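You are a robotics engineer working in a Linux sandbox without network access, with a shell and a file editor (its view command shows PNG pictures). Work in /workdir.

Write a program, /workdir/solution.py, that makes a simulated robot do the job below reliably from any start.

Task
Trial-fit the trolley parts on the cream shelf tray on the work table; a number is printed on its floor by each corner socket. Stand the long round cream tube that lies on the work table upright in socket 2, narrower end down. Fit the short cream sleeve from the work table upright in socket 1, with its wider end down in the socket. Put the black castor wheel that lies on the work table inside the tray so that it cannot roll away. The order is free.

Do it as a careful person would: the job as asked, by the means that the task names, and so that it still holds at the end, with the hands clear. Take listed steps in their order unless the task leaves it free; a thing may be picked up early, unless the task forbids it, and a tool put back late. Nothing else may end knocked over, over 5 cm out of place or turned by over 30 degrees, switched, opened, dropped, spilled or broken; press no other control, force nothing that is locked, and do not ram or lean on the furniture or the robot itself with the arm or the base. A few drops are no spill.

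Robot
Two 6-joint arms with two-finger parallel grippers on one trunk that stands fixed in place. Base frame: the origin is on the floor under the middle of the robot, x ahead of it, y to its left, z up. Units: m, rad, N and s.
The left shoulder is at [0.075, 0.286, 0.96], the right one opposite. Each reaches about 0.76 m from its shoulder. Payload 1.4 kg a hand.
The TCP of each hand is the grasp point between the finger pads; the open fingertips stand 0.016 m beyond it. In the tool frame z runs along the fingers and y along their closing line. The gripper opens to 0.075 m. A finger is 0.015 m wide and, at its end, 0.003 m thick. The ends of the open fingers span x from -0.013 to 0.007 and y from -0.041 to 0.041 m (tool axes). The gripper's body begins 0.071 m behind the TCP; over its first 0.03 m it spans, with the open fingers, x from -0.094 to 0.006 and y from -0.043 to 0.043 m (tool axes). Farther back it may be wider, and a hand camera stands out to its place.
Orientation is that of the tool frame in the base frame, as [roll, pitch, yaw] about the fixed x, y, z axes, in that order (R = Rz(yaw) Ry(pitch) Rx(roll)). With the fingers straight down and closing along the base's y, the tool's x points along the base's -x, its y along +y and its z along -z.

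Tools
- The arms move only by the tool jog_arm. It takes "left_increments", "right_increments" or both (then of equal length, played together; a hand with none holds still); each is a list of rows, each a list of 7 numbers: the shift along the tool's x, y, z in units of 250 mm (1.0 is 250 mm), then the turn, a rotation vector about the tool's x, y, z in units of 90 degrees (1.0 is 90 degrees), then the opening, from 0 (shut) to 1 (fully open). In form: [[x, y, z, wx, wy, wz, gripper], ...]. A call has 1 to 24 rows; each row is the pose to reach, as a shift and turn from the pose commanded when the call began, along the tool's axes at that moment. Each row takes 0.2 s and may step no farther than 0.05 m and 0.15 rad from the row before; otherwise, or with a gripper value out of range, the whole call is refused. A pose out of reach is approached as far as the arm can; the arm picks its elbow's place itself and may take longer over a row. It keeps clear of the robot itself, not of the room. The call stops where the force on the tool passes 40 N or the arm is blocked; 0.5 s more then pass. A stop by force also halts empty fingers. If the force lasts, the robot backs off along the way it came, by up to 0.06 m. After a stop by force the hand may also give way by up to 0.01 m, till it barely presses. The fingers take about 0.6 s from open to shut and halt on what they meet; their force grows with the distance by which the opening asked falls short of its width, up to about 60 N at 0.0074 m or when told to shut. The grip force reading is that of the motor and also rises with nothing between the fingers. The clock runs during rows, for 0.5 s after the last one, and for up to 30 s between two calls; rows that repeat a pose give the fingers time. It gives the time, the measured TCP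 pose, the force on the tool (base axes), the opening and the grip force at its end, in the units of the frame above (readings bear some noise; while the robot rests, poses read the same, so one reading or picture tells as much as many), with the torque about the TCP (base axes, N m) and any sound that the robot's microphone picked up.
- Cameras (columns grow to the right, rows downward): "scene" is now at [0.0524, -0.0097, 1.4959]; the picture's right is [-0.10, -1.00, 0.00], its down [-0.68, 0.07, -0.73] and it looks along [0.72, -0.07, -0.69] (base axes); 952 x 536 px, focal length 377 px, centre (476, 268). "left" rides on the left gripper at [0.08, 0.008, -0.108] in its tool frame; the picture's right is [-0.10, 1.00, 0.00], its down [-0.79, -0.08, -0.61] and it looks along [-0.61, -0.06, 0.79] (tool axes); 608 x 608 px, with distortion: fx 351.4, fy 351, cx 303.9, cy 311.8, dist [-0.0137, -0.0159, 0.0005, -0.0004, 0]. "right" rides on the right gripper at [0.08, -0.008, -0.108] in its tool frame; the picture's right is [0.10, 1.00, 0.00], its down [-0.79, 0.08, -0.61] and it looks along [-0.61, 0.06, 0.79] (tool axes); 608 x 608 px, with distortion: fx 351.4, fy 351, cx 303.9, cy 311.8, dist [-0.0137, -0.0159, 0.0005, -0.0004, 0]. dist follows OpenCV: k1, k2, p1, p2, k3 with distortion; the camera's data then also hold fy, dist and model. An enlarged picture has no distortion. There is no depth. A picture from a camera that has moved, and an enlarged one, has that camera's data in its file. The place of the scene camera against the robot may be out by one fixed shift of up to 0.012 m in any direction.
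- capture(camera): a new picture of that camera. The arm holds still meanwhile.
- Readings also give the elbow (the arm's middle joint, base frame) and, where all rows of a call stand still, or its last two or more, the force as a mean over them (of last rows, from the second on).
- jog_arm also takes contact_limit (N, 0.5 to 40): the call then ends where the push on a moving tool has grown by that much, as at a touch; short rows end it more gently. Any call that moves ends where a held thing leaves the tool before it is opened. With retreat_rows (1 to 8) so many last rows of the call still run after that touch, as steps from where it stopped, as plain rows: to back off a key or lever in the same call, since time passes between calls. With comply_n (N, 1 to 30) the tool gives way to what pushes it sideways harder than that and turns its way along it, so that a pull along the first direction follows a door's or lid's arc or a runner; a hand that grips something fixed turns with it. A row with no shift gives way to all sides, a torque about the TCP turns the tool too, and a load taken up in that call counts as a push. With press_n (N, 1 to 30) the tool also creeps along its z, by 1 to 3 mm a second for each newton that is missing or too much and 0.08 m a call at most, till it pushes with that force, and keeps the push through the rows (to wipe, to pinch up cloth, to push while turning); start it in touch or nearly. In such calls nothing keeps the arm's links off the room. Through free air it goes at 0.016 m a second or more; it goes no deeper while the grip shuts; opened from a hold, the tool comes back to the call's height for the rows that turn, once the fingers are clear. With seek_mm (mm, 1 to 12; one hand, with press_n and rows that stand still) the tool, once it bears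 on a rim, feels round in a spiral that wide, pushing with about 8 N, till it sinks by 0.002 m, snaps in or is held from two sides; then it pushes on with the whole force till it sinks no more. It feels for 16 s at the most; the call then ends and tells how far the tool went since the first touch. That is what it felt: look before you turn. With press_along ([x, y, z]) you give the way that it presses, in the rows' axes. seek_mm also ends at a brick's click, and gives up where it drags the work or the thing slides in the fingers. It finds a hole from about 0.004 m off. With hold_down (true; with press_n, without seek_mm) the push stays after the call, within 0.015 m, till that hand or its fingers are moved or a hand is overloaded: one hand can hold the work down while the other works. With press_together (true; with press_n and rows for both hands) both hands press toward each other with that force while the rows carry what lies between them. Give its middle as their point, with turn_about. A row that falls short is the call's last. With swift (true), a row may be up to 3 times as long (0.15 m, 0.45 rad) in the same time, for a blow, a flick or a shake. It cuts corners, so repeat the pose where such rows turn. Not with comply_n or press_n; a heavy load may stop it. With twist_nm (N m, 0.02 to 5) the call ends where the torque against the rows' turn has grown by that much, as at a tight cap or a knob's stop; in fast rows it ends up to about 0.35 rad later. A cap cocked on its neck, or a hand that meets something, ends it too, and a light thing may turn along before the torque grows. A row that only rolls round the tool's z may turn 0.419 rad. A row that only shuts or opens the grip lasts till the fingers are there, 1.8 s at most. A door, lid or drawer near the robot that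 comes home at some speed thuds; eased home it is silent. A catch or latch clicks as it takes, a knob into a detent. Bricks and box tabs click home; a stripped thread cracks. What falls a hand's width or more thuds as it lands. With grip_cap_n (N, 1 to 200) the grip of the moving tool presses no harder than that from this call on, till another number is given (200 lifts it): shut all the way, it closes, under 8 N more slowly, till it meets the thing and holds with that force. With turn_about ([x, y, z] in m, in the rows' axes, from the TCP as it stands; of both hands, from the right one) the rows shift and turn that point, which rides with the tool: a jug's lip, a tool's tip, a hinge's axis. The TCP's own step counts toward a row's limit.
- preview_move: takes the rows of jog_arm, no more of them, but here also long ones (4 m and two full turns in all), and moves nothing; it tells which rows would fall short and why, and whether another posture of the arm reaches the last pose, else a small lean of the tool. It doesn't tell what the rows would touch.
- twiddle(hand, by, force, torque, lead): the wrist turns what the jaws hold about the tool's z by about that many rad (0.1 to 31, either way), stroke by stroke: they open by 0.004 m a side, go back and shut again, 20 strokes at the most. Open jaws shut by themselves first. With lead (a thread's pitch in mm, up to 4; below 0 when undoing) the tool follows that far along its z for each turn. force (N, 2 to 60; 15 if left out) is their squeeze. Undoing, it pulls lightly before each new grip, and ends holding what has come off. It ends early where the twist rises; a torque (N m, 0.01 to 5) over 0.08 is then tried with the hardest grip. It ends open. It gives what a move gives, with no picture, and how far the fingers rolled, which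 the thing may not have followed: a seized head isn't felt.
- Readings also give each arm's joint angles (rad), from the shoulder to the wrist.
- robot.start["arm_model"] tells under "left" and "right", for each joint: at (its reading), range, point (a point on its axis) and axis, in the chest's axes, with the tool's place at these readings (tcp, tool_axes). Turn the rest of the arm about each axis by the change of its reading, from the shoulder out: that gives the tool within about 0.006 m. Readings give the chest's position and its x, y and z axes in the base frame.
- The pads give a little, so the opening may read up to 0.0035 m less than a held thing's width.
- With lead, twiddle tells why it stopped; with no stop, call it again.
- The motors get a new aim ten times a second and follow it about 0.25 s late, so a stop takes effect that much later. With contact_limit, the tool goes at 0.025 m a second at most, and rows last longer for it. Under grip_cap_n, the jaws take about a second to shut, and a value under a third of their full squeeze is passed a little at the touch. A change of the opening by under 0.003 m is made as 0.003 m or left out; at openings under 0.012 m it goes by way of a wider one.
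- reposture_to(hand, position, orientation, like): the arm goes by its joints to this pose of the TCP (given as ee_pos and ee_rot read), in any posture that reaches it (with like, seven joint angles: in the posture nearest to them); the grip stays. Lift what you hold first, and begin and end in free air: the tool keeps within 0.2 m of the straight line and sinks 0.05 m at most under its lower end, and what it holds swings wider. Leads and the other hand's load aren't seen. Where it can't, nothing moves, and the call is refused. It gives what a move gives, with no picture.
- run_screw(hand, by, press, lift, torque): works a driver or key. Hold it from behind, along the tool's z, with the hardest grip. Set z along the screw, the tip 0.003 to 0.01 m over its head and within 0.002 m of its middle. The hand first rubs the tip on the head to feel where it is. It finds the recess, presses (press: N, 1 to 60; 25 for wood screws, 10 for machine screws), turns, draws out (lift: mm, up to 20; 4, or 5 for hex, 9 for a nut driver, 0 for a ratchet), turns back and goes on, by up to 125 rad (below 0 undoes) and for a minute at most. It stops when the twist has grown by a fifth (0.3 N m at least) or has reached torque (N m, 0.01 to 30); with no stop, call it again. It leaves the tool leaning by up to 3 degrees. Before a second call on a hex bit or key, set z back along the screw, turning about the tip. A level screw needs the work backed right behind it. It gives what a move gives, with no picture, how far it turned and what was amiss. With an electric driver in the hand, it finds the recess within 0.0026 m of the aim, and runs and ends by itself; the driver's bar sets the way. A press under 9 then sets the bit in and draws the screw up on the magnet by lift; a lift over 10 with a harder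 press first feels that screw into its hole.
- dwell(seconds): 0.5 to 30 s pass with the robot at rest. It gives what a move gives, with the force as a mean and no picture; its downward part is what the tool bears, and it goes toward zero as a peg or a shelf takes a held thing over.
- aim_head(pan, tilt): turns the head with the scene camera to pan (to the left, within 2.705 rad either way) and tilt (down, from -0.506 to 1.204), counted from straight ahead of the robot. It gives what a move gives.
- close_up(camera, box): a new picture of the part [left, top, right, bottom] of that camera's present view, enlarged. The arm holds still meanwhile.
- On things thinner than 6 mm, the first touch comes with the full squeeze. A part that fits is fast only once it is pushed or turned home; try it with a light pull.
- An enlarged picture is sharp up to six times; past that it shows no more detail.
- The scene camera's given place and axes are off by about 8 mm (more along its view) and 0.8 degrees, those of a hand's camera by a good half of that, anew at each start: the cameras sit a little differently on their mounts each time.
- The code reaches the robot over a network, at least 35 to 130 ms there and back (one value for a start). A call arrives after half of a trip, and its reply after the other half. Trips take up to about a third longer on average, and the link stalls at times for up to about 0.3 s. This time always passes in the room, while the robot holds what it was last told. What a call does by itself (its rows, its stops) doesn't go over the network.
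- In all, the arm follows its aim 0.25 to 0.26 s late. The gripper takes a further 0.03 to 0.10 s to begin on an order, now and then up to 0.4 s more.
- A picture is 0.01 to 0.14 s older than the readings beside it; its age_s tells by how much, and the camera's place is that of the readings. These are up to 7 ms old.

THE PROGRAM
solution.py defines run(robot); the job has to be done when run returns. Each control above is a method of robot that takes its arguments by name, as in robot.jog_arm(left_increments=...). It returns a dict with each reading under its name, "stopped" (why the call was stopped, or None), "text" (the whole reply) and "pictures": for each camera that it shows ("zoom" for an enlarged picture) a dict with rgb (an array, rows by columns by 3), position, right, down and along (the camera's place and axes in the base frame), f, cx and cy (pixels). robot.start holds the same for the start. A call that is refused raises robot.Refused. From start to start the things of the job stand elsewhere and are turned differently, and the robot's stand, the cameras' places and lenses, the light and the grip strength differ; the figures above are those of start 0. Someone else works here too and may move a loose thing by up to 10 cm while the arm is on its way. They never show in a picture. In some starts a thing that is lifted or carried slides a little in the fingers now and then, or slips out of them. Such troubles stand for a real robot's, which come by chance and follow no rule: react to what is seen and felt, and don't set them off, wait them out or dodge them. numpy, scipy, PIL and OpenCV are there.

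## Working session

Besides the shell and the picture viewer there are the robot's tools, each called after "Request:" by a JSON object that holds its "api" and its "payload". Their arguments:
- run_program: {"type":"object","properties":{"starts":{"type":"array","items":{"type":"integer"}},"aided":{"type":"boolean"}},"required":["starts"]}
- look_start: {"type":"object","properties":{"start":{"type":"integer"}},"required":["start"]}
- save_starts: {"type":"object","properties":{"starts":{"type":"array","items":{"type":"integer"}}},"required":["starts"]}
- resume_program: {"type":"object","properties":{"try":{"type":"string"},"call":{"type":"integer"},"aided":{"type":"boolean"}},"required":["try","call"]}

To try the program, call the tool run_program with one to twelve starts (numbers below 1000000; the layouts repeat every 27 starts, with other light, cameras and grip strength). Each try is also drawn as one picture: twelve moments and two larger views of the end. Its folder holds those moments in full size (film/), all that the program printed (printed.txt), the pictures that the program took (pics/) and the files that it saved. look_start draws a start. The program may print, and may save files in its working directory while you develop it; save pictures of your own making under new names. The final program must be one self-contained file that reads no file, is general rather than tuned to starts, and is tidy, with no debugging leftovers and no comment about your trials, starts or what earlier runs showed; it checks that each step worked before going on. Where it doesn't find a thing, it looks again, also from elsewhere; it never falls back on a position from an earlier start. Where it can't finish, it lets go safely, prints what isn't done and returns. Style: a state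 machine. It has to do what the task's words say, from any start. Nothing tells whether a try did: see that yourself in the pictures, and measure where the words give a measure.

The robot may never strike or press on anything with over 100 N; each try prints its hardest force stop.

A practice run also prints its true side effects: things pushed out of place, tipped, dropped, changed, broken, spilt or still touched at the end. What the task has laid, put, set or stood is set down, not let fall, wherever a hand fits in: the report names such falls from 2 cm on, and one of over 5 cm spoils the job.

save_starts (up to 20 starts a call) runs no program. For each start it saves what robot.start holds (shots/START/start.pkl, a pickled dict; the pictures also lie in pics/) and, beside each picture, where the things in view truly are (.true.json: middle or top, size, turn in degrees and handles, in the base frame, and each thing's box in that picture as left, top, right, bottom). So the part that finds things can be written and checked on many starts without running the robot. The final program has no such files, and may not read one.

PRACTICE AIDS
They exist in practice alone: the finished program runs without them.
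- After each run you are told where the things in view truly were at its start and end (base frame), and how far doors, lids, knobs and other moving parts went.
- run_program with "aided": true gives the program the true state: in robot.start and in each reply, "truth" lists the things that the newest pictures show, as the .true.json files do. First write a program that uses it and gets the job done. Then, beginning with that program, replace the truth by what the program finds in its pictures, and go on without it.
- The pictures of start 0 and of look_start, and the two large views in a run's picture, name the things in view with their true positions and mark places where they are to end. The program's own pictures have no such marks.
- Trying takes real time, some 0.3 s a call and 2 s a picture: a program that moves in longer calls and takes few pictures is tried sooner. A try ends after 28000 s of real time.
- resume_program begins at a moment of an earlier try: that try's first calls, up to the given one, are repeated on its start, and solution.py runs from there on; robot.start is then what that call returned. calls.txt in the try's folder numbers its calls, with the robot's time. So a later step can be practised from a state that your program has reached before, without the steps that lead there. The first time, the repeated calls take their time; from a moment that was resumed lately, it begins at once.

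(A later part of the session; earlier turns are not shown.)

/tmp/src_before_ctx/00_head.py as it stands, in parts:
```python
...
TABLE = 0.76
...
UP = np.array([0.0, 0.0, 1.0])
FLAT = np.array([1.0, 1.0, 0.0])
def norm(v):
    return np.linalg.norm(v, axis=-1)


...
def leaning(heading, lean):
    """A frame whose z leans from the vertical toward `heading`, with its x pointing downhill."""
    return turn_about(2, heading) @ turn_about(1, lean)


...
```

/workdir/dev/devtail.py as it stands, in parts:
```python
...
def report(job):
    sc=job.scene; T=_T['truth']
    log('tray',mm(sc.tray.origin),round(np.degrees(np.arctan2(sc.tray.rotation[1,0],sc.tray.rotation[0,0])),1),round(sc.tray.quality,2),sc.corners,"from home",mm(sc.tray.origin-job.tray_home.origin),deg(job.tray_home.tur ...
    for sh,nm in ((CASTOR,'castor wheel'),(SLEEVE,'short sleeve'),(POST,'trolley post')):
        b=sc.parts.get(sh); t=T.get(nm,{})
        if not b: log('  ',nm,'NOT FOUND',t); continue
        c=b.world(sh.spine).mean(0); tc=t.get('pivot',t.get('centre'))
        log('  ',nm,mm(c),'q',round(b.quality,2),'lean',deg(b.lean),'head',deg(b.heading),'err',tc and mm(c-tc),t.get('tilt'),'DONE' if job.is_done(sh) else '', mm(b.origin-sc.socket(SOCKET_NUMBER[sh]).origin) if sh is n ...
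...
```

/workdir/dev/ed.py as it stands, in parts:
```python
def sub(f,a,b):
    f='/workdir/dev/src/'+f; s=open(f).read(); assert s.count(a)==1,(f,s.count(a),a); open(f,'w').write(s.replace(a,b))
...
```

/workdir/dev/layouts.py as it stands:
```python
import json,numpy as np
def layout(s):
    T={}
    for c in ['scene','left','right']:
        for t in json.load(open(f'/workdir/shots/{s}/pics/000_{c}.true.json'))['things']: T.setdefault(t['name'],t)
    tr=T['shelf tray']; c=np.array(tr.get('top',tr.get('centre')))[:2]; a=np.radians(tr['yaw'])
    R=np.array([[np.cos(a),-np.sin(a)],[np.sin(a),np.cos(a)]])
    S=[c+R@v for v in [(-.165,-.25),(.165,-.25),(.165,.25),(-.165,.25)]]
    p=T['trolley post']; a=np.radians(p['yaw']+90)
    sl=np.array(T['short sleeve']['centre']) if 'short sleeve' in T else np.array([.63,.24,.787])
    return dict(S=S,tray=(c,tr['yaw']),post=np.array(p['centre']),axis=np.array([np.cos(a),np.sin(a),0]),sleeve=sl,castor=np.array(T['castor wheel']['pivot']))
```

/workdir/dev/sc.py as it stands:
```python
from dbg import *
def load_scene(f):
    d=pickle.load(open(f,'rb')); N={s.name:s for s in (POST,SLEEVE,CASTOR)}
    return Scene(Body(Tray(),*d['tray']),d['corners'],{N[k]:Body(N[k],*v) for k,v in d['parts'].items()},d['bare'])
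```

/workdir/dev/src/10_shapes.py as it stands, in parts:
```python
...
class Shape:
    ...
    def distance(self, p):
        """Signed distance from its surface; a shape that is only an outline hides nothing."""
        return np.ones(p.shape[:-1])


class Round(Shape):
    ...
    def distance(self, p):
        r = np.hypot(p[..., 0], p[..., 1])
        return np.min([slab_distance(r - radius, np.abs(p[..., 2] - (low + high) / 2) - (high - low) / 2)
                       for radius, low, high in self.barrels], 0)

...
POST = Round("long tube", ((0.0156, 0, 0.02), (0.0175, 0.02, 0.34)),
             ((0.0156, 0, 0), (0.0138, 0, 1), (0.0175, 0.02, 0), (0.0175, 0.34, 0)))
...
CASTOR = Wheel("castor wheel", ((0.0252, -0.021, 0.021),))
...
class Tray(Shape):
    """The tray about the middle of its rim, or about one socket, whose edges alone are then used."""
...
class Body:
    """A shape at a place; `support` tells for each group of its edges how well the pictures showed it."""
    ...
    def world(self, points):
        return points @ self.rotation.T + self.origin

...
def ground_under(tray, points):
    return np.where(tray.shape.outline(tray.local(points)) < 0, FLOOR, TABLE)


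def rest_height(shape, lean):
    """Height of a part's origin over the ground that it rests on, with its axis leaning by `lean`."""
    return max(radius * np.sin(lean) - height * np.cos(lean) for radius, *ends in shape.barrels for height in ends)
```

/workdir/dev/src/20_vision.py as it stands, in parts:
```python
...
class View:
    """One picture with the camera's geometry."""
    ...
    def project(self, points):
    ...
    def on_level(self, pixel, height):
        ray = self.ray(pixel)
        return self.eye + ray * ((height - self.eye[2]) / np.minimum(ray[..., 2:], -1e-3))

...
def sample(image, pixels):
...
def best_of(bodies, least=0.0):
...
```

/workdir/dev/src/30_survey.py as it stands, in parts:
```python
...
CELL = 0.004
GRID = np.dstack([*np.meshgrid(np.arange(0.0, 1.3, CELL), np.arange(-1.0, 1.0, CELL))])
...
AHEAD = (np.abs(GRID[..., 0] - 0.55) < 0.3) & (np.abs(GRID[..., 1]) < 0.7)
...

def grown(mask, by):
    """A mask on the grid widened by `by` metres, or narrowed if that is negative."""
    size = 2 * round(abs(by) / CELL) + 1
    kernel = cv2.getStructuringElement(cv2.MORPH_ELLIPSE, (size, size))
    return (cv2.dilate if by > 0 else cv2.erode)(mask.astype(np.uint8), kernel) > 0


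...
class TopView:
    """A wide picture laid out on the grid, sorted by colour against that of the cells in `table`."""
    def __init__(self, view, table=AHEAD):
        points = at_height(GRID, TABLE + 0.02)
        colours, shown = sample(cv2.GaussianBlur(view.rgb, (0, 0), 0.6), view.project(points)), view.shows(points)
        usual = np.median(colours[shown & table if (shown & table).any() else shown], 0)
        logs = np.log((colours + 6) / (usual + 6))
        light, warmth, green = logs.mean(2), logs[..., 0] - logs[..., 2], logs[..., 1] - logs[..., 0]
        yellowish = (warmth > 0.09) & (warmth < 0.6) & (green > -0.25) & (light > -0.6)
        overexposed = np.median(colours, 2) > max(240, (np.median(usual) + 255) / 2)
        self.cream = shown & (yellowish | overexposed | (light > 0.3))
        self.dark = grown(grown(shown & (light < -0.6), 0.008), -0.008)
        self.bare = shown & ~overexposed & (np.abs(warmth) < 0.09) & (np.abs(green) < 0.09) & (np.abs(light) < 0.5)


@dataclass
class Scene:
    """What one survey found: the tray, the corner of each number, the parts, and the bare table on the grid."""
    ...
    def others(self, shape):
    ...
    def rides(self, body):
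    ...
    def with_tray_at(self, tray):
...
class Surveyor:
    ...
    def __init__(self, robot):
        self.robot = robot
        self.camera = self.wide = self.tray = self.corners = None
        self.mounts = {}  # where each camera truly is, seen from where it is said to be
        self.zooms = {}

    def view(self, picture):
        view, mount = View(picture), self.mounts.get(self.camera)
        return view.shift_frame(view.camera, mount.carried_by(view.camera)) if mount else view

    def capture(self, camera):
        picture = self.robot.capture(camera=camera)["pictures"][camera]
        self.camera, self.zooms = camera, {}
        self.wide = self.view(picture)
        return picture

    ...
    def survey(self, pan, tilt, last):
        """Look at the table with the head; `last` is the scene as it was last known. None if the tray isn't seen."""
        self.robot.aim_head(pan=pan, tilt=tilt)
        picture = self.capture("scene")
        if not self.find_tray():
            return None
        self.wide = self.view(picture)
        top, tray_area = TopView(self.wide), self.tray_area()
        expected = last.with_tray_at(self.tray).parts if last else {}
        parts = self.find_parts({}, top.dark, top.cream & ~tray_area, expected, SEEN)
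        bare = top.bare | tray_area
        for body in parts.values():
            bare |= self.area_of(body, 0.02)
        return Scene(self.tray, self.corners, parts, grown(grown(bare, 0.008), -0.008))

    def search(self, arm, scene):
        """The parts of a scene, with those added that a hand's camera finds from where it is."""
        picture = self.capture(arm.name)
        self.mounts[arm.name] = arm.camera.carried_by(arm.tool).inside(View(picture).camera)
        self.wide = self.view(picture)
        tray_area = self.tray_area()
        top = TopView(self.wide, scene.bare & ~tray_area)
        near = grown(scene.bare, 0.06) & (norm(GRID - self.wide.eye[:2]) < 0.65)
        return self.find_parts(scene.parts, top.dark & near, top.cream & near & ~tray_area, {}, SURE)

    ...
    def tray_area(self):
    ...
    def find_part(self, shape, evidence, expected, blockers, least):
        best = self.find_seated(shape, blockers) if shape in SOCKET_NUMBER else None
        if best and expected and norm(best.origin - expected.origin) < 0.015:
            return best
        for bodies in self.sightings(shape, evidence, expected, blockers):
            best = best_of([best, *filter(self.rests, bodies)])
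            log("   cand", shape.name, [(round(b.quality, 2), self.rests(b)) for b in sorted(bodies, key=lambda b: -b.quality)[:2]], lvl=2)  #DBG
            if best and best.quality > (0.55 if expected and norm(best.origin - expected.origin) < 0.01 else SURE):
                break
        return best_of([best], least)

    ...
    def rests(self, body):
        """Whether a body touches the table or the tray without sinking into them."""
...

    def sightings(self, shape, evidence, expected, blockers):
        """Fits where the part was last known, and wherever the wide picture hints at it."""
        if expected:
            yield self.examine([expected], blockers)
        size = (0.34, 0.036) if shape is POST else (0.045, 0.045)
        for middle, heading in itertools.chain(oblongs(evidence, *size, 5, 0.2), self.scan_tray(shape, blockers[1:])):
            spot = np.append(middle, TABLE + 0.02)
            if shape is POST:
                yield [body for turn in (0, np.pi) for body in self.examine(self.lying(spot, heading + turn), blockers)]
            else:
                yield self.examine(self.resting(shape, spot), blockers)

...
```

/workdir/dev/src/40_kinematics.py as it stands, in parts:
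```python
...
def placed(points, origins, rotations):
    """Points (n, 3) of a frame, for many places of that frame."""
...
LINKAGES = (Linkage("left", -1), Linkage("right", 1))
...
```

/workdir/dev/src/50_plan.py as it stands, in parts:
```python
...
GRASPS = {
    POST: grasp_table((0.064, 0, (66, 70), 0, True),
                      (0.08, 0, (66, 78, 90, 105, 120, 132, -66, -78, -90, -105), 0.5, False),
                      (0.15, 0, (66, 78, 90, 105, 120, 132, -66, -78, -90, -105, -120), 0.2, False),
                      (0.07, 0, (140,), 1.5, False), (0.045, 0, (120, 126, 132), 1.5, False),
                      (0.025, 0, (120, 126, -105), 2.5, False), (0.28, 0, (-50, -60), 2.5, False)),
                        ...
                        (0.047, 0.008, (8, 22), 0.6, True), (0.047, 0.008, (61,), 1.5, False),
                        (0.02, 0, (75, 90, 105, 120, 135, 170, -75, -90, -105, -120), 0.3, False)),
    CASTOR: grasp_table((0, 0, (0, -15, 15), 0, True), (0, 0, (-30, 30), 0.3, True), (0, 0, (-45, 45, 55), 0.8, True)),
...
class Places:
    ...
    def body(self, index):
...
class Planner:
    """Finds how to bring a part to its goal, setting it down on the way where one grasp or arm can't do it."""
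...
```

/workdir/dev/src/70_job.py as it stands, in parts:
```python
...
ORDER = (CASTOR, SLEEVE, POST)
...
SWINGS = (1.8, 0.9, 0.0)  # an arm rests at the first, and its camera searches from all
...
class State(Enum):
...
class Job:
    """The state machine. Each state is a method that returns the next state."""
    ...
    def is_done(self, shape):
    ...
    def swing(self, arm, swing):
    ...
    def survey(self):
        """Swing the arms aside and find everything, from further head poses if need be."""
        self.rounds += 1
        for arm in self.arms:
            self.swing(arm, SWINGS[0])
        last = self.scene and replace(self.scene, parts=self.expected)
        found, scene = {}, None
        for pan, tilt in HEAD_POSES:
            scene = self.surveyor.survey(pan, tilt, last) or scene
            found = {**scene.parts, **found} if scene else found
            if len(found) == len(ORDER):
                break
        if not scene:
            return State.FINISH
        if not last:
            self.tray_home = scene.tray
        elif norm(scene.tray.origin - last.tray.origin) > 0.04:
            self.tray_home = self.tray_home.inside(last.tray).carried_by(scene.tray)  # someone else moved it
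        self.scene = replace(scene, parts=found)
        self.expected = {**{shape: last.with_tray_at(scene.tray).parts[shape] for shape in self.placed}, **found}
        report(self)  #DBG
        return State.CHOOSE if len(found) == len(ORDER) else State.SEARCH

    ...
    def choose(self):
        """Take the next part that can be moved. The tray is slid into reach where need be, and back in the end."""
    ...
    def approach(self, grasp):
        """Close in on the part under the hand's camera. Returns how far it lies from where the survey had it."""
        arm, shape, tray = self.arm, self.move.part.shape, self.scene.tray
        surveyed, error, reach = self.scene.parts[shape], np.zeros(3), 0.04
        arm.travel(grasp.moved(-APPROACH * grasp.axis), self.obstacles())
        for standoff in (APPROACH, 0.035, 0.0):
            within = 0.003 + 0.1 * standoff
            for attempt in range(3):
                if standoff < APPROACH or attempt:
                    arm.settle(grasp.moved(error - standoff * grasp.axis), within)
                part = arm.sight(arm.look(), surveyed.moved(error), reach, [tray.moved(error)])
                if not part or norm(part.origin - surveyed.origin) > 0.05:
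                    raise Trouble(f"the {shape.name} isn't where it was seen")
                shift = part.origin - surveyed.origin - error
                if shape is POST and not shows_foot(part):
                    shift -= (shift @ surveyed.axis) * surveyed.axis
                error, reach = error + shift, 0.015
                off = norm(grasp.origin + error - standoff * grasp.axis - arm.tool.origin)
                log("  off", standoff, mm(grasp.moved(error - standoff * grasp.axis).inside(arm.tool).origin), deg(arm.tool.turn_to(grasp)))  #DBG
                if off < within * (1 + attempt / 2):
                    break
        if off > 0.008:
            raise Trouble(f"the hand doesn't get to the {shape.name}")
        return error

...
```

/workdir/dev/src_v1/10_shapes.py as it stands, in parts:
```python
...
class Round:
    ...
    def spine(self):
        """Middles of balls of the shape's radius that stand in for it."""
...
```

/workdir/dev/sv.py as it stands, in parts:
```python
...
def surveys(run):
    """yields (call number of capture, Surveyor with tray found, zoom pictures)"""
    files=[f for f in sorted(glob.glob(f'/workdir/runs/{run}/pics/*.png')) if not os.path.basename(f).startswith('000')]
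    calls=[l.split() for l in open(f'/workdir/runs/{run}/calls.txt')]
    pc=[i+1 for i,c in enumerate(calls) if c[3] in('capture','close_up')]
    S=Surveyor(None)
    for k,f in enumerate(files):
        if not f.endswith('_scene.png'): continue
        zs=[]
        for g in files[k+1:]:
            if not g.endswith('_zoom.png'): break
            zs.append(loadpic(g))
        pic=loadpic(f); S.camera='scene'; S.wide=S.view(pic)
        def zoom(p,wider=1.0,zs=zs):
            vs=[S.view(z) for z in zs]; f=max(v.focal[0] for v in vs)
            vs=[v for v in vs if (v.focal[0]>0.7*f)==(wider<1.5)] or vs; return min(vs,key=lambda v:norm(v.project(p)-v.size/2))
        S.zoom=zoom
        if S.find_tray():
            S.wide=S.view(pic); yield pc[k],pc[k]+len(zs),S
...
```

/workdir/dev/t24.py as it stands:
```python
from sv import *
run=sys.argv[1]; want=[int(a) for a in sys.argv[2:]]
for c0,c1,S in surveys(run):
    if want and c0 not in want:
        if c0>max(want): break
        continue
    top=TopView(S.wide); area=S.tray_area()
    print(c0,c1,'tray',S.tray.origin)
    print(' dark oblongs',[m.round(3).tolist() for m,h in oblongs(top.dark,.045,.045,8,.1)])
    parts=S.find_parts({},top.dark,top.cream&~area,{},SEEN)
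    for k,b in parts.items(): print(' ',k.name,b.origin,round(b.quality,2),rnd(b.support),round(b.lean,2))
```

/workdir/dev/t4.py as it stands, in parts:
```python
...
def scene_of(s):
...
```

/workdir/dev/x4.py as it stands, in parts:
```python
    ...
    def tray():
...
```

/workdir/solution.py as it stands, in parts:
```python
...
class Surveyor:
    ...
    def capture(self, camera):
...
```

```bash
cd /workdir/dev; cat t4.py; head -c 1500 /tmp/a1.txt; cat t8.py | head -40; cat build.sh ed.py hook_drop.py
```

```text
from dbg import *
from layouts import layout
def scene_of(s):
    L=layout(s); tray=Body(Tray(),np.append(L['tray'][0],RIM),Rz(np.radians(L['tray'][1])))
    h=np.arctan2(L['axis'][1],L['axis'][0]); sl=L['sleeve'] if s not in (0,23) else {0:[.63,.24],23:[.697,.377]}[s]
    parts={POST:Body(POST,L['post']-.17*L['axis'],leaning(h,np.pi/2)),SLEEVE:Body(SLEEVE,np.array([*sl[:2],TABLE]),np.eye(3)),CASTOR:Body(CASTOR,L['castor'],leaning(h+1.17,0.52))}
    # table edge: 0.15 in front of the castor
    n=np.array([np.cos(h+.593),np.sin(h+.593)])
    bare=((GRID-L['castor'][:2])@n>-0.15)&(GRID[...,0]>0.17)
    return Scene(tray,{1:0,2:1,3:2,4:3},parts,bare)
if __name__=='__main__':
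  for s in map(int,sys.argv[1:]):
    sc=scene_of(s); home=sc.tray; out=[]; t0=time.time()
    for shape in (CASTOR,SLEEVE,POST):
        P=Planner(sc)
        if shape is not CASTOR and not P.in_reach(shape):
            m=P.slide_into_reach([SLEEVE,POST][shape is POST:])
            if m is None: out.append('NOSHIFT'); continue
            out.append(f'TRAY{(m.target.origin-m.part.origin)[:2].round(2)}{np.degrees(m.part.turn_to(m.target)[2]):.0f}{"LR"[m.arm]}{m.hold_at_part.carried_by(m.part).origin[:2].round(2)}')
            sc=sc.with_tray_at(m.target)
        for n in range(4):
            m=Planner(sc).next_move(shape)
            if m is None: out.append(shape.name[:2]+' NONE'); break
            G=GRASPS[shape][m.grasp]; a=m.hold_at_part.carried_by(m.part); b=m.hold_at_target.carried_by(m.target); L=LINKAGES[m.arm]
            ob=sc.others(shape); r1=route(L,L.perch(1.8),a.moved(-APPROACH*a.axis),.07,ob+[m.part]); r2=route(L,a.moved(LIFT*UP),b.moved(.05*UP if m.fits else LIFT*UP),.035,ob,m.part.inside(a)); r3=route(L,b.moved(-APPROACH*b.axis),L.perch(1.8),.06,ob+[m.target])
            out.append(f'{shape.name[:2]}:{"LR"[m.arm]}{G[0]*1000:.0f}/{np.degrees(G[2]):.0f}'+('' if m.fits else f'>{m.target.origin[:2].round(2)}{np.degrees(m.target.heading):.0f}{"T" if m.target.origin[2]-rest_height(shape,m.target.lean)>.765 else ""}')+'('+','.join(str(len(r)) if r else 'XXX' for r in (r1,r2,r3))+')')
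            sc.parts[shape]=m.target
            if m.fits or (shape is CASTOR and sc.rides(m.target)): break
    if norm(home.origin-sc.tray.origin)>.03:
        m=Planner(sc).slide_to(home); out.append('BACK'+(f'{"LR"[m.arm]}{m.hold_at_part.carried_by(m.part).origin[:2].round(2)}' if m else 'XXX'))
    print(s,' '.join(out).replace('0.','.'),f'{time.time()-t0:.0f}s',flush=True)
0 ca:R0/30>[ .56 -.1 ]0T(56,29,61) sh:L47/45(57,29,60) lo:R150/120>[ .46 -.31]-90(66,33,59) lo:R64/66(58,79,80) 3s
1 ca:R0/30>[.5 . ]0T(50,35,64) sh:L47/35(60,32,60) lo:R150/105>[ .39 -.21]-75(63,25,56) lo:R64/66(54,61,71) 5s
2 ca:R0/30>[ .6 -.1]0T(46,55,65) sh:L47/45(60,62,73) TRAY[-.07  .  ]0L[.51 .08] lo:R64/70(51,41,69) BACKL[.44 .08] 5s
3 ca:R0/30>[ .56 -.07]0T(45,46,63) sh:L47/35(62,37,54) lo:R150/105>[ .36 -.31]-90(48,25,49) lo:R64/66(45,61,77) 9s
4 ca:R0/45>[.6 . ]0T(50,48,66) sh:L47/35(57,35,55) lo:R150/105>[ .39 -.24]-90(60,30,55) lo:R64/66(51,48,72) 6s
5 ca:R0/30>[.5  .07]0T(50,41,70) sh:L47/35(49,24,51) lo:R150/120>[ .46 -.24]-90(63,23,63) lo:R64/66(58,69,75) 4s
6 ca:R0/45>[.6 . ]0T(50,44,72) sh:L47/45(55,35,58) lo:R150/120>[ .5  -.24]-90(69,29,67) lo:R64/66(63,63,71) 3s
7 ca:R0/15>[ .43 -.03]0T(47,50,62) TRAY[-.1  . ]0L[.45 .18] sh:L47/35>[.5  .07]0T(54,23,58) sh:R47/54(71,30,62) lo:R150/120>[.25 .11]0T(48,62,85) lo:L64/70(64,39,67) BACKL[.35 .18] 8s
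8 ca:R0/45>[ .6  -.03]0T(48,70,74) sh:R47/45(76,46,59) TRAY[-.08  .  ]0L[.51 .11] lo:R64/70(51,41,69) BACKL[.43 .11] 5s
9 ca:R0/30>[ .6 -.1]0T(46,54,65) TRAY[. .]17L[.54 .3 ] sh:L47/54(72,53,57) lo:R64/70(51,47,80) 5s
10 ca:R0/15>[ .5  -.17]0T(47,44,55) TRAY[-.06  .  ]0R[ .41 -.01] sh:L47/45(69,56,63) lo:R64/70(49,71,82) BACKR[ .35 -.01] 4s
11 ca:R0/45>[.56 .04]0T(48,48,68) sh:L47/35(51,29,48) lo:R150/120>[ .39 -.28]-90(56,24,60) lo:R64/66(48,62,103) 6s
12 ca:R0/30>[.53 .04]0T(51,54,70) sh:L47/35(67,62,61) lo:R64/70(from t4 import *
rng=np.random.default_rng(int(sys.argv[1]))
N=int(sys.argv[2])
def displaced(sc,shape):
    for _ in range(200):
        a=rng.uniform(0,2*np.pi); d=rng.uniform(.06,.10); b=sc.parts[shape]
        c=b.world(shape.spine).mean(0)
        nb=b.moved(d*np.array([np.cos(a),np.sin(a),0]),Rz(np.radians(rng.uniform(-45,45))),c)
        sp=nb.world(shape.spine)
        if min(o.distance(sp).min()-o.shape.bulge*.5 for o in sc.others(shape))-shape.radius<0.012: continue
        if sc.tray.shape.outline(sc.tray.local(sp)).min()<0.02: continue
        P=Planner(sc)
        if sample(P.free,(sp[None,:,:2]-GRID[0,0])/CELL).min()<0.03: continue
        return nb
cnt={};fails=[];tot={s:0 for s in ORDER}
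for s in range(27):
    base=scene_of(s)
    for shape in (POST,SLEEVE,CASTOR):
        for k in range(N):
            nb=displaced(base,shape)
            if nb is None: continue
            sc=replace(base,parts={**base.parts,shape:nb}); tot[shape]+=1
            P=Planner(sc)
            k=next((i for i,st in enumerate(STRADDLES if shape is POST else STRADDLES[:1]) if np.isfinite(P.starts(shape,P.NEED_AT_WORST,*st).cost).any()),9); cnt[shape.name,k]=cnt.get((shape.name,k),0)+1
            if k==9:
                fails.append((s,shape.name,nb.origin,nb.rotation))
                print(s,shape.name,nb.world(shape.spine[[0,-1]])[:,:2].round(3).tolist(),flush=True)
print({k.name:v for k,v in tot.items()},len(fails))
pickle.dump(fails,open('/tmp/fails.pkl','wb'))
print(sorted(cnt.items()))
#!/bin/bash
# build.sh [final]
cd /workdir/dev
if [ "$1" = final ]; then cat src/*.py | grep -v '#DBG' > ../solution.py; else cat src/*.py devtail.py > ../solution.py; fi
python -m py_compile ../solution.py && wc -l ../solution.py
def sub(f,a,b):
    f='/workdir/dev/src/'+f; s=open(f).read(); assert s.count(a)==1,(f,s.count(a),a); open(f,'w').write(s.replace(a,b))
def block(f,a,b,new):
    f='/workdir/dev/src/'+f; s=open(f).read(); i=s.index(a); j=s.index(b,i+1) if b else len(s); open(f,'w').write(s[:i]+new+s[j:])

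_pick, _choose = Job.pick, Job.choose
_D = {'n': {SLEEVE: 0, POST: 0}, 'rng': None}
def choose(self):
    log('TRUTH', {k: _T['truth'].get(k) for k in ('trolley post', 'short sleeve')})
    self.surveyor.zoom(self.scene.tray.origin, 2.6)
    for shape in sorted((POST, SLEEVE), key=lambda s: _D['n'][s]):
        if shape in self.scene.parts and _D['n'][shape] < (3 if shape is POST else 2) and self.rounds < 9:
            self.move = Planner(self.scene, self.failed_grasps).next_move(shape)
            if not self.move:
                log('NOMOVE', shape.name); print('NOMOVE', shape.name); _D['n'][shape] = 9; continue
            self.arm = self.arms[self.move.arm]
            log("move", shape.name, self.arm.name, GRASPS[shape][self.move.grasp].round(2), self.move.gap)
            return State.PICK
    return State.END
def pick(self):
    _pick(self)
    arm = self.arm; shape = arm.held.shape; tray = self.scene.tray
    rng = _D['rng'] = _D['rng'] or np.random.default_rng(int(abs(tray.origin[0]) * 1e6))
    _D['n'][shape] += 1
    for k in range(3000):
        spot = tray.world(rng.uniform(-1, 1, 3) * Tray.CORNERS[2] * 0.85)
        a = np.arctan2(*(spot - arm.linkage.base)[1::-1]) - np.arctan2(*(arm.tool.origin - arm.linkage.base)[1::-1])
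        R = turn_about(2, a + rng.uniform(-1, 1)) @ arm.tool.rotation @ turn_about(1, rng.uniform(-0.6, 0.6))
        tool = pose(spot, R); sp = arm.held.carried_by(tool).world(shape.spine)
        tool = tool.moved((spot - sp.mean(0)) * FLAT + (RIM + rng.uniform(0.035, 0.08) - sp[:, 2].min()) * UP)
        if arm.slack(tool) > 0.03 and hand_room(tool.origin, tool.rotation, 0.06, self.obstacles()) > 0.02:
            try:
                arm.travel(tool, self.obstacles()); break
            except Trouble as t:
                if not arm.held: raise
    arm.held = None
    arm.set_opening(0.07)
    raise Trouble('dropped ' + shape.name)
Job.pick, Job.choose = pick, choose
```

```bash
cd /workdir/dev; cat > t28.py <<'E'
"""planner-only: drop a part somewhere along its carry, see whether the job can still be planned to the end"""
from t4 import *
import collections,copy
def job_of(sc,placed=()):
    j=Job.__new__(Job); j.scene=sc; j.failed_grasps=[]; j.attempts=dict.fromkeys(ORDER,0); j.rounds=0; j.arms=[0,1]; j.placed=set(placed); j.tray_home=sc.tray; j.slides_back=3
    return j
def step(j):
    st=j.choose()
    if st is State.FINISH: return None
    m=j.move; j.rounds+=1
    if st is State.SLIDE_TRAY: j.scene=j.scene.with_tray_at(m.target); return 'T'
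    sh=m.part.shape; j.scene=replace(j.scene,parts={**j.scene.parts,sh:m.target})
    if m.fits or sh is CASTOR: j.placed.add(sh)
    return sh.name[:2]+'LR'[m.arm]
def gap(sc,b):
    sk=b.world(b.shape.skin)+0.004*UP
    return min([o.distance(sk).min()-o.shape.bulge*.5 for o in sc.others(b.shape)])
def dropped(sc,m,rng):
    sh=m.part.shape; a=m.part.world(sh.spine).mean(0); b=m.target.world(sh.spine).mean(0)
    for _ in range(500):
        t=0 if rng.random()<.35 else rng.random()
        c=a+t*(b-a)+rng.normal(0,.05,3); h=rng.uniform(0,2*np.pi); lean=np.pi/2
        if sh is POST and t==0: h=m.part.heading+rng.normal(0,.3)
        if sh is CASTOR: lean=rng.choice([0.05,.5,.5,np.pi/2])
        R=leaning(h,lean); c[2]=ground_under(sc.tray,c)+rest_height(sh,lean)
        nb=Body(sh,c-R@sh.spine.mean(0)*FLAT,R); sp=nb.world(sh.spine)
        if gap(sc,nb)<0.001 or sp[:,0].min()<.18: continue
        if len(set(ground_under(sc.tray,sp)))>1: continue
        if sample(Planner(sc).free,(sp[None,:,:2]-GRID[0,0])/CELL).min()<0.01: continue
        return nb
def finish(j):
    out=[]
    while len(out)<12:
        s=step(j)
        if not s: break
        out.append(s)
    return out,[s.name for s in ORDER if not j.is_done(s)]
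def pack(sc): return dict(tray=(sc.tray.origin,sc.tray.rotation),corners=sc.corners,parts={k.name:(b.origin,b.rotation) for k,b in sc.parts.items()},bare=sc.bare)
if __name__=='__main__':
  seed=int(sys.argv[1]); N=int(sys.argv[2]); names=sys.argv[3]; cases=[]
  for s in map(int,sys.argv[4:]):
    rng=np.random.default_rng(seed*100+s); j=job_of(scene_of(s))
    while True:
        sc,pl=j.scene,set(j.placed); r=step(j)
        if not r: break
        if r=='T' or r[0] not in names: continue
        for k in range(N):
            nb=dropped(sc,j.move,rng)
            if nb is None: continue
            sh=nb.shape; s2=replace(sc,parts={**sc.parts,sh:nb}); j2=job_of(s2,pl); out=[]
            while len(out)<8 and not j2.is_done(sh):
                x=step(j2)
                if not x or (x!='T' and x[:2]!=sh.name[:2]): break
                out.append(x)
            ok=j2.is_done(sh); c=nb.world(sh.spine).mean(0)
            print(s,sh.name[:2],'OK' if ok else 'FAIL',c[:2].round(3),round(nb.heading,2),round(nb.lean,2),'in' if sc.rides(nb) else 'out','wall',round(1000*gap(sc,nb)),' '.join(out),flush=True)
            if not ok: pickle.dump({**pack(s2),'placed':[p.name for p in pl],'shape':sh.name},open(f'/tmp/dr/{seed}_{s}_{r}{j.rounds}_{k}.pkl','wb'))
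E
mkdir -p /tmp/dr; export OMP_NUM_THREADS=1 OPENBLAS_NUM_THREADS=1; (timeout 560 python3 t28.py 1 3 cs 0 2 4 6 8 10 12 14 16 18 20 22 24 26 > /tmp/d1.txt 2>&1 & timeout 560 python3 t28.py 1 3 cs 1 3 5 7 9 11 13 15 17 19 21 23 25 > /tmp/d2.txt 2>&1; wait); cat /tmp/d1.txt /tmp/d2.txt | awk '{print $2,$3}' | sort | uniq -c; grep -h FAIL /tmp/d1.txt /tmp/d2.txt; tail -qn1 /tmp/d1.txt /tmp/d2.txt
```

```text
      2 ca FAIL
     82 ca OK
     10 sh FAIL
     89 sh OK
10 sh FAIL [0.677 0.28 ] 1.38 1.57 out wall 24 
14 sh FAIL [0.627 0.414] -3.1 1.57 out wall 93 
14 sh FAIL [0.658 0.411] 1.89 1.57 out wall 79 
14 sh FAIL [0.632 0.468] -1.46 1.57 out wall 135 
16 sh FAIL [0.576 0.492] -3.09 1.57 out wall 178 
18 sh FAIL [ 0.753 -0.146] -2.2 1.57 out wall 30 
22 sh FAIL [0.621 0.269] -2.55 1.57 out wall 31 
5 ca FAIL [0.594 0.064] 1.29 0.5 in wall 4 
13 ca FAIL [ 0.224 -0.253] -2.43 1.57 out wall 9 T
23 sh FAIL [0.608 0.339] 3.12 1.57 out wall 71 
23 sh FAIL [0.656 0.353] -2.66 1.57 out wall 77 
25 sh FAIL [0.637 0.4  ] -2.04 1.57 out wall 112 
26 sh OK [ 0.48 -0.04] -2.79 1.57 in wall 4 shR shR
25 sh OK [0.577 0.431] 0.12 1.57 out wall 144 shL shL
```

```bash
cd /workdir/dev; python3 - <<'E'
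from ed import *
sub('50_plan.py',"""(0.02, 0, (75, 90, 105, 120, 135, 170, -75, -90, -105, -120), 0.3, False)),""",
"""(0.02, 0, (75, 90, 105, 120, 135, 170, -75, -90, -105, -120), 0.3, False),
                        (0.02, 0, (127, -45, -52, -62, -135), 0.8, False)),""")
E
cat > t29.py <<'E'
from t28 import *
from sc import load_scene
N={s.name:s for s in ORDER}
for f in sys.argv[1:]:
    d=pickle.load(open(f,'rb')); sc=load_scene(f); sh=N[d.get('shape','short sleeve')]; j2=job_of(sc,[N[p] for p in d.get('placed',['castor wheel'])]); out=[]; nb=sc.parts[sh]
    while len(out)<8 and not j2.is_done(sh):
        x=step(j2)
        if not x or (x!='T' and x[:2]!=sh.name[:2]): break
        out.append(x+(f'{np.degrees(GRASPS[sh][j2.move.grasp][2]):.0f}' if x!='T' else ''))
    c=nb.world(sh.spine).mean(0)
    print(f.split('/')[-1][:-4],'OK' if j2.is_done(sh) else 'FAIL',c[:2].round(3),round(nb.heading,2),round(nb.lean,2),'in' if sc.rides(nb) else 'out','dist',[round(norm((c-L.base)[:2]),3) for L in LINKAGES],' '.join(out),flush=True)
E
export OMP_NUM_THREADS=1 OPENBLAS_NUM_THREADS=1; python3 t29.py /tmp/scene_034_start1015_149.pkl /tmp/dr/*.pkl
```

```text
scene_034_start1015_149 OK [0.649 0.065] -2.84 1.6 in dist [np.float64(0.634), np.float64(0.693)] T shL-45 shR54
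1_10_shL3_0 FAIL [0.677 0.28 ] 1.38 1.57 out dist [np.float64(0.618), np.float64(0.847)] 
1_13_caR1_1 FAIL [ 0.224 -0.253] -2.43 1.57 out dist [np.float64(0.577), np.float64(0.171)] T
1_14_shL3_0 OK [0.627 0.414] -3.1 1.57 out dist [np.float64(0.578), np.float64(0.912)] shL-45 shL35
1_14_shL3_1 OK [0.658 0.411] 1.89 1.57 out dist [np.float64(0.608), np.float64(0.929)] shL-45 shL35
1_14_shL3_2 OK [0.632 0.468] -1.46 1.57 out dist [np.float64(0.596), np.float64(0.958)] shL-45 shL45
1_16_shL3_1 OK [0.576 0.492] -3.09 1.57 out dist [np.float64(0.551), np.float64(0.946)] shL-45 shR54
1_18_shR4_1 FAIL [ 0.753 -0.146] -2.2 1.57 out dist [np.float64(0.824), np.float64(0.71)] 
1_22_shL2_2 OK [0.621 0.269] -2.55 1.57 out dist [np.float64(0.562), np.float64(0.799)] shL-62 shL45
1_23_shL2_1 OK [0.608 0.339] 3.12 1.57 out dist [np.float64(0.549), np.float64(0.842)] shL-45 shL35
1_23_shL2_2 OK [0.656 0.353] -2.66 1.57 out dist [np.float64(0.599), np.float64(0.884)] shL-45 shL35
1_25_shL2_1 OK [0.637 0.4  ] -2.04 1.57 out dist [np.float64(0.586), np.float64(0.907)] shL-52 shL45
1_5_caR1_0 FAIL [0.594 0.064] 1.29 0.5 in dist [np.float64(0.584), np.float64(0.646)] 
```

```bash
cd /workdir/dev; cp -r src src_v2; python3 - <<'E'
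from ed import *
sub('30_survey.py','''def grown(mask, by):''','''def on_grid(values, points):
    """The values of the grid's cells under points."""
    return sample(values, (points[..., :2] - GRID[0, 0]) / CELL)


def grown(mask, by):''')
sub('30_survey.py','''        self.dark = grown(grown(shown & (light < -0.6), 0.008), -0.008)
''','''        dark = (shown & (light < -0.6)).astype(np.uint8)
        beam = cv2.morphologyEx(dark, cv2.MORPH_OPEN, np.ones((int(0.12 / CELL) | 1, 1), np.uint8)) > 0
        self.stand = grown(beam & (GRID[..., 0] < 0.22), CELL)  # the long dark beam that bears the robot's arms
        self.dark = grown(grown((dark > 0) & ~self.stand, 0.008), -0.008)
''')
sub('30_survey.py','''@dataclass
class Scene:''','''class TableView(View):
    """A picture in the base frame, in which the robot's stand hides what lies behind some cells of the grid."""

    def __init__(self, picture, stand):
        super().__init__(picture)
        self.stand = stand

    def shows(self, points):
        shown = super().shows(points)
        if self.stand is None or not shown.any():
            return shown
        return shown & (on_grid(self.stand, self.on_level(self.project(points), TABLE + 0.02)[None])[0] < 0.5)


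@dataclass
class Scene:''')
E
grep -n "sample(self.free" src/*.py
```

```text
src/50_plan.py:135:                  sample(self.free, (balls[..., :2] - GRID[0, 0]) / CELL) - 0.02]
src/50_plan.py:227:            not_bare = sample(self.free, (target.world(Tray.WALLS)[None, :, :2] - GRID[0, 0]) / CELL) < Tray.BOSS
```

```bash
cd /workdir/dev; python3 - <<'E'
from ed import *
sub('30_survey.py','''    return sample(values, (points[..., :2] - GRID[0, 0]) / CELL)
''','''    cells = np.clip(np.round((points[..., :2] - GRID[0, 0]) / CELL), 0, np.array(values.shape[::-1]) - 1).astype(int)
    return values[cells[..., 1], cells[..., 0]]
''')
sub('30_survey.py','''        shown = super().shows(points)
        if self.stand is None or not shown.any():
            return shown
        return shown & (on_grid(self.stand, self.on_level(self.project(points), TABLE + 0.02)[None])[0] < 0.5)
''','''        return super().shows(points) & ~on_grid(self.stand, self.on_level(self.project(points), TABLE + 0.02))
''')
sub('50_plan.py','sample(self.free, (balls[..., :2] - GRID[0, 0]) / CELL) - 0.02]','on_grid(self.free, balls) - 0.02]')
sub('50_plan.py','sample(self.free, (target.world(Tray.WALLS)[None, :, :2] - GRID[0, 0]) / CELL) < Tray.BOSS','on_grid(self.free, target.world(Tray.WALLS)) < Tray.BOSS')
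sub('30_survey.py','''        self.camera = self.wide = self.tray = self.corners = None
        self.mounts = {}  # where each camera truly is, seen from where it is said to be
''','''        self.camera = self.wide = self.stand = self.tray = self.corners = None
        self.mounts = {}  # where each camera truly is, seen from where it is said to be
        self.refuted = []  # sightings of parts that a hand's camera didn't bear out from close by
''')
sub('30_survey.py','view, mount = View(picture), self.mounts.get(self.camera)','view, mount = TableView(picture, self.stand), self.mounts.get(self.camera)')
sub('30_survey.py','''        self.camera, self.zooms = camera, {}
''','''        self.camera, self.zooms, self.stand = camera, {}, np.zeros_like(AHEAD)
''')
sub('30_survey.py','''        top, tray_area = TopView(self.wide), self.tray_area()
        expected = last.with_tray_at(self.tray).parts if last else {}
''','''        top, tray_area = TopView(self.wide), self.tray_area()
        self.stand, expected = top.stand, last.with_tray_at(self.tray).parts if last else {}
''')
sub('30_survey.py','''        near = grown(scene.bare, 0.06) & (norm(GRID - self.wide.eye[:2]) < 0.65)
''','''        self.stand, near = top.stand, grown(scene.bare, 0.06) & (norm(GRID - self.wide.eye[:2]) < 0.65)
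''')
sub('30_survey.py','''            best = best_of([best, *filter(self.rests, bodies)])
''','''            best = best_of([best, *(body for body in bodies if self.rests(body) and not self.is_refuted(body))])
''')
sub('30_survey.py','''    def sightings(self, shape, evidence, expected, blockers):''','''    def is_refuted(self, body):
        return sum(other.shape is body.shape and norm(other.origin - body.origin) < 0.025 for other in self.refuted) > 1

    def sightings(self, shape, evidence, expected, blockers):''')
sub('70_job.py','''                if not part or norm(part.origin - surveyed.origin) > 0.05:
''','''                if not part or norm(part.origin - surveyed.origin) > 0.05:
                    self.surveyor.refuted.append(surveyed)
''')
sub('70_job.py','''                self.swing(arm, SWINGS[0])
        report(self)  #DBG
        return State.CHOOSE
''','''                self.swing(arm, SWINGS[0])
        report(self)  #DBG
        if len(self.scene.parts) < len(ORDER) and self.surveyor.refuted:
            self.surveyor.refuted = []  # nothing better has turned up, so they get another chance
            return State.SURVEY
        return State.CHOOSE
''')
s=open('sv.py').read()
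s=s.replace("S.camera='scene'; S.wide=S.view(pic)","S.camera='scene'; S.stand=np.zeros_like(AHEAD); S.wide=S.view(pic)")
open('sv.py','w').write(s)
s=open('t24.py').read()
s=s.replace("area=S.tray_area()","area=S.tray_area(); S.stand=top.stand")
open('t24.py','w').write(s)
E
python3 t24.py 034_start1012 7 37; cp -r src src_v3; ./build.sh
```

```text
37 49 tray [0.5467 0.0419 0.805 ]
 dark oblongs [[0.736, -0.484], [0.192, -0.344], [0.944, -0.464], [0.536, -0.908], [0.54, 0.904], [0.788, -0.488], [0.968, -0.536], [0.588, -0.92]]
  castor wheel [ 0.1744 -0.3506  0.781 ] 0.72 {0: 0.75, 1: 0.46, 3: 0.82, 4: 0.83} 0.01
  long tube [ 0.2531 -0.2179  0.7763] 0.81 {0: 0.49, 1: 0.88, 2: 0.32, 3: 0.9, 4: 0.99, 5: 1.0, 6: 0.97, 7: 0.97} 1.57
  short sleeve [0.4544 0.3466 0.7607] 0.69 {0: 0.91, 1: 0.76, 2: 0.73, 3: 0.96, 4: 0.95, 5: 0.96, 6: 0.13, 7: 0.15} 0.0
2006 ../solution.py
```

Request:
{"api": "run_program", "payload": {"starts": [1012,1015], "aided": true}}

```text
start 1012: the program ran to its end; ended at 567 s after 333 calls; force stops 0; side effects: none; picture: runs/035_start1012/film.png
truly, at the start (base frame, m): trolley post middle [0.402, -0.321, 0.777], turned -124.0 degrees; castor middle [0.246, -0.335, 0.768], turned 140.0 degrees; shelf tray top [0.555, 0.034, 0.771], turned 91.0 degrees; short sleeve middle [0.463, 0.339, 0.787], turned -26.0 degrees; shelf tray socket number 1 top [0.807, -0.129, 0.785], turned 91.0 degrees; castor wheel middle [0.223, -0.352, 0.799], turned to 57.9 degrees (shut 0.0, open 360.0); castor swivel middle [0.224, -0.35, 0.784], turned to -8.3 degrees (shut 0.0, open 360.0); castor wheel middle [0.213, -0.359, 0.778], turned to 58.6 degrees (shut 0.0, open 360.0); shelf tray middle [0.555, 0.034, 0.783],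 turned 91.0 degrees
truly, at the end (base frame, m): trolley post middle [0.797, 0.186, 0.955], turned -42.0 degrees; shelf tray socket number 2 top [0.797, 0.186, 0.785], turned 88.0 degrees; castor middle [0.378, 0.006, 0.792], turned -158.0 degrees; shelf tray top [0.543, 0.028, 0.771], turned 88.0 degrees; short sleeve middle [0.788, -0.143, 0.811], turned -116.0 degrees; shelf tray socket number 1 top [0.788, -0.143, 0.785], turned 88.0 degrees
truly, parts that move: castor wheel turns from 0 (shut) to 360 (open) degrees: 57.9 at the start, 57.9 to 58.6 on the way, 57.9 at the end; castor swivel turns from 0 (shut) to 360 (open) degrees: -8.3 at the start, -8.3 to -8.2 on the way, -8.2 at the end; castor wheel turns from 0 (shut) to 360 (open) degrees: 59.2 at the start, 58 to 59.2 on the way, 58 at the end; castor wheel turns from 0 (shut) to 360 (open) degrees: 59.2 at the start, 58 to 59.2 on the way, 58 at the end; castor wheel turns from 0 (shut) to 360 (open) degrees: 59.2 at the start, 58 to 59.2 on the way, 58 at the end; castor wheel turns from 0 (shut) to 360 (open) degrees: 59.2 at the start, 58 to 59.2 on the way, 58 at the end; castor wheel turns from 0 (shut) to 360 (open) degrees: 59.2 at the start, 58 to 59.2 on the way, 58 at the end; castor wheel turns from 0 (shut) to 360 (open) degrees: 59.2 at the start, 58 to 59.2 on the way, 58 at the end
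pick: the long tube left the fingers
set_down: the long tube left the fingers
All three parts are in place.

start 1015: the program ran to its end; ended at 493 s after 294 calls; force stops 0; side effects: none; picture: runs/035_start1015/film.png
truly, at the start (base frame, m): trolley post middle [0.452, -0.171, 0.777], turned -124.0 degrees; castor middle [0.296, -0.185, 0.768], turned 140.0 degrees; shelf tray top [0.539, 0.187, 0.771], turned 81.0 degrees; short sleeve middle [0.518, 0.468, 0.787], turned -87.0 degrees; shelf tray socket number 1 top [0.762, -0.014, 0.785], turned 81.0 degrees; castor wheel middle [0.273, -0.202, 0.799], turned to 57.9 degrees (shut 0.0, open 360.0); castor wheel middle [0.263, -0.209, 0.778], turned to 58.6 degrees (shut 0.0, open 360.0); castor swivel middle [0.274, -0.2, 0.784], turned to -8.3 degrees (shut 0.0, open 360.0); shelf tray middle [0.539, 0.187, 0.783], turned 81.0 degrees
truly, at the end (base frame, m): trolley post middle [0.812, 0.306, 0.955], turned 6.0 degrees; shelf tray socket number 2 top [0.812, 0.306, 0.785], turned 81.0 degrees; castor middle [0.432, 0.167, 0.792], turned 157.0 degrees; shelf tray top [0.539, 0.184, 0.771], turned 81.0 degrees; short sleeve middle [0.759, -0.02, 0.811], turned 178.0 degrees; shelf tray socket number 1 top [0.759, -0.02, 0.785], turned 81.0 degrees
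truly, parts that move: castor wheel turns from 0 (shut) to 360 (open) degrees: 57.9 at the start, 57.9 to 58.6 on the way, 57.9 at the end; castor swivel turns from 0 (shut) to 360 (open) degrees: -8.3 at the start, -8.3 to -8.3 on the way, -8.3 at the end; castor wheel turns from 0 (shut) to 360 (open) degrees: 58.4 at the start, 57.9 to 58.4 on the way, 57.9 at the end; castor wheel turns from 0 (shut) to 360 (open) degrees: 58.4 at the start, 57.9 to 58.4 on the way, 57.9 at the end; castor wheel turns from 0 (shut) to 360 (open) degrees: 58.4 at the start, 57.9 to 58.4 on the way, 57.9 at the end; castor wheel turns from 0 (shut) to 360 (open) degrees: 58.4 at the start, 57.9 to 58.4 on the way, 57.9 at the end; castor wheel turns from 0 (shut) to 360 (open) degrees: 58.4 at the start, 57.9 to 58.4 on the way, 57.9 at the end; castor wheel turns from 0 (shut) to 360 (open) degrees: 58.4 at the start, 57.9 to 58.4 on the way, 57.9 at the end
All three parts are in place.
```

```bash
cd /workdir/dev; cat > hook_resume.py <<'E'

_run2 = run
def run(robot):
    r = robot.jog_arm(left_increments=[[0,0,0,0,0,0,1]], right_increments=[[0,0,0,0,0,0,1]])
    start = dict(r); start['pictures'] = {c: robot.capture(camera=c)['pictures'][c] for c in ('left', 'right')}
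    class P:
        Refused = robot.Refused
        def __getattr__(s, n): return getattr(robot, n)
    p = P(); p.start = start
    _run2(p)
E
./build.sh; cat hook_resume.py >> ../solution.py; sed -n 138,150p ../runs/034_start1015/calls.txt
```

```text
2006 ../solution.py
138 233.9 s capture
139 235.5 s jog_arm
140 237.7 s jog_arm
141 237.8 s capture
142 240.7 s jog_arm
143 241.8 s jog_arm
144 247.2 s jog_arm
145 252.6 s jog_arm
146 258.0 s jog_arm
147 259.1 s jog_arm
148 260.2 s aim_head
149 260.3 s capture
150 261.2 s close_up
```

Request:
{"api": "resume_program", "payload": {"try": "034_start1012", "call": 35, "aided": true}}

```text
start 1012: the program ran to its end; ended at 514 s after 266 calls; force stops 0; side effects: none; picture: runs/036_start1012/film.png
truly, at the start (base frame, m): trolley post middle [0.402, -0.321, 0.777], turned -124.0 degrees; castor middle [0.246, -0.335, 0.768], turned 140.0 degrees; shelf tray top [0.555, 0.034, 0.771], turned 91.0 degrees; short sleeve middle [0.463, 0.339, 0.787], turned -26.0 degrees; shelf tray socket number 1 top [0.807, -0.129, 0.785], turned 91.0 degrees; castor wheel middle [0.223, -0.352, 0.799], turned to 57.9 degrees (shut 0.0, open 360.0); castor swivel middle [0.224, -0.35, 0.784], turned to -8.3 degrees (shut 0.0, open 360.0); castor wheel middle [0.213, -0.359, 0.778], turned to 58.6 degrees (shut 0.0, open 360.0); shelf tray middle [0.555, 0.034, 0.783], turned 91.0 degrees
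truly, at the end (base frame, m): trolley post middle [0.797, 0.185, 0.955], turned -36.0 degrees; shelf tray socket number 2 top [0.797, 0.185, 0.785], turned 88.0 degrees; castor middle [0.222, -0.351, 0.781], turned 124.0 degrees; shelf tray top [0.542, 0.029, 0.771], turned 88.0 degrees; short sleeve middle [0.786, -0.145, 0.811], turned -97.0 degrees; shelf tray socket number 1 top [0.786, -0.145, 0.785], turned 88.0 degrees; castor wheel middle [0.182, -0.36, 0.793], turned to 62.3 degrees (shut 0.0, open 360.0); castor swivel middle [0.192, -0.357, 0.781], turned to -10.3 degrees (shut 0.0, open 360.0)
truly, parts that move: castor wheel turns from 0 (shut) to 360 (open) degrees: 57.9 at the start, 57.9 to 58.6 on the way, 57.9 at the end; castor swivel turns from 0 (shut) to 360 (open) degrees: -8.3 at the start, -10.3 to -8.3 on the way, -10.3 at the end; castor wheel turns from 0 (shut) to 360 (open) degrees: 59.2 at the start, 58 to 59.2 on the way, 58 at the end; castor wheel turns from 0 (shut) to 360 (open) degrees: 62.4 at the start, 31.1 to 62.4 on the way, 31.2 at the end; castor wheel turns from 0 (shut) to 360 (open) degrees: 62.3 at the start, 62.3 to 62.3 on the way, 62.3 at the end
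pick: the long tube left the fingers
Not done: castor wheel.
```

Request:
{"api": "resume_program", "payload": {"try": "034_start1015", "call": 147, "aided": true}}

```text
start 1015: the program ran to its end; ended at 818 s after 354 calls; force stops 0; side effects: none; picture: runs/037_start1015/film.png
truly, at the start (base frame, m): trolley post middle [0.452, -0.171, 0.777], turned -124.0 degrees; castor middle [0.296, -0.185, 0.768], turned 140.0 degrees; shelf tray top [0.539, 0.187, 0.771], turned 81.0 degrees; short sleeve middle [0.518, 0.468, 0.787], turned -87.0 degrees; shelf tray socket number 1 top [0.762, -0.014, 0.785], turned 81.0 degrees; castor wheel middle [0.273, -0.202, 0.799], turned to 57.9 degrees (shut 0.0, open 360.0); castor wheel middle [0.263, -0.209, 0.778], turned to 58.6 degrees (shut 0.0, open 360.0); castor swivel middle [0.274, -0.2, 0.784], turned to -8.3 degrees (shut 0.0, open 360.0); shelf tray middle [0.539, 0.187, 0.783], turned 81.0 degrees
truly, at the end (base frame, m): trolley post middle [0.761, 0.255, 0.955], turned -161.0 degrees; shelf tray socket number 2 top [0.761, 0.255, 0.785], turned 81.0 degrees; castor middle [0.357, 0.127, 0.78], turned -144.0 degrees; shelf tray top [0.489, 0.13, 0.771], turned 81.0 degrees; short sleeve middle [0.71, -0.071, 0.811], turned -10.0 degrees; shelf tray socket number 1 top [0.71, -0.071, 0.785], turned 81.0 degrees
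truly, parts that move: castor wheel turns from 0 (shut) to 360 (open) degrees: 57.9 at the start, 57.9 to 58.6 on the way, 58.1 at the end; castor swivel turns from 0 (shut) to 360 (open) degrees: -8.3 at the start, -8.3 to 8.6 on the way, 8.6 at the end; castor wheel turns from 0 (shut) to 360 (open) degrees: 58.5 at the start, 58.1 to 58.5 on the way, 58.1 at the end; castor wheel turns from 0 (shut) to 360 (open) degrees: 58.5 at the start, 58.1 to 58.5 on the way, 58.1 at the end; castor wheel turns from 0 (shut) to 360 (open) degrees: 58.5 at the start, 58.1 to 58.5 on the way, 58.1 at the end; castor wheel turns from 0 (shut) to 360 (open) degrees: 58.5 at the start, 58.1 to 58.5 on the way, 58.1 at the end; castor wheel turns from 0 (shut) to 360 (open) degrees: 58.5 at the start, 58.1 to 58.5 on the way, 58.1 at the end; castor wheel turns from 0 (shut) to 360 (open) degrees: 61 at the start, 58.1 to 61 on the way, 58.1 at the end
pick: the castor wheel isn't where it was seen
pick: the left hand fell short of its way
All three parts are in place.
```

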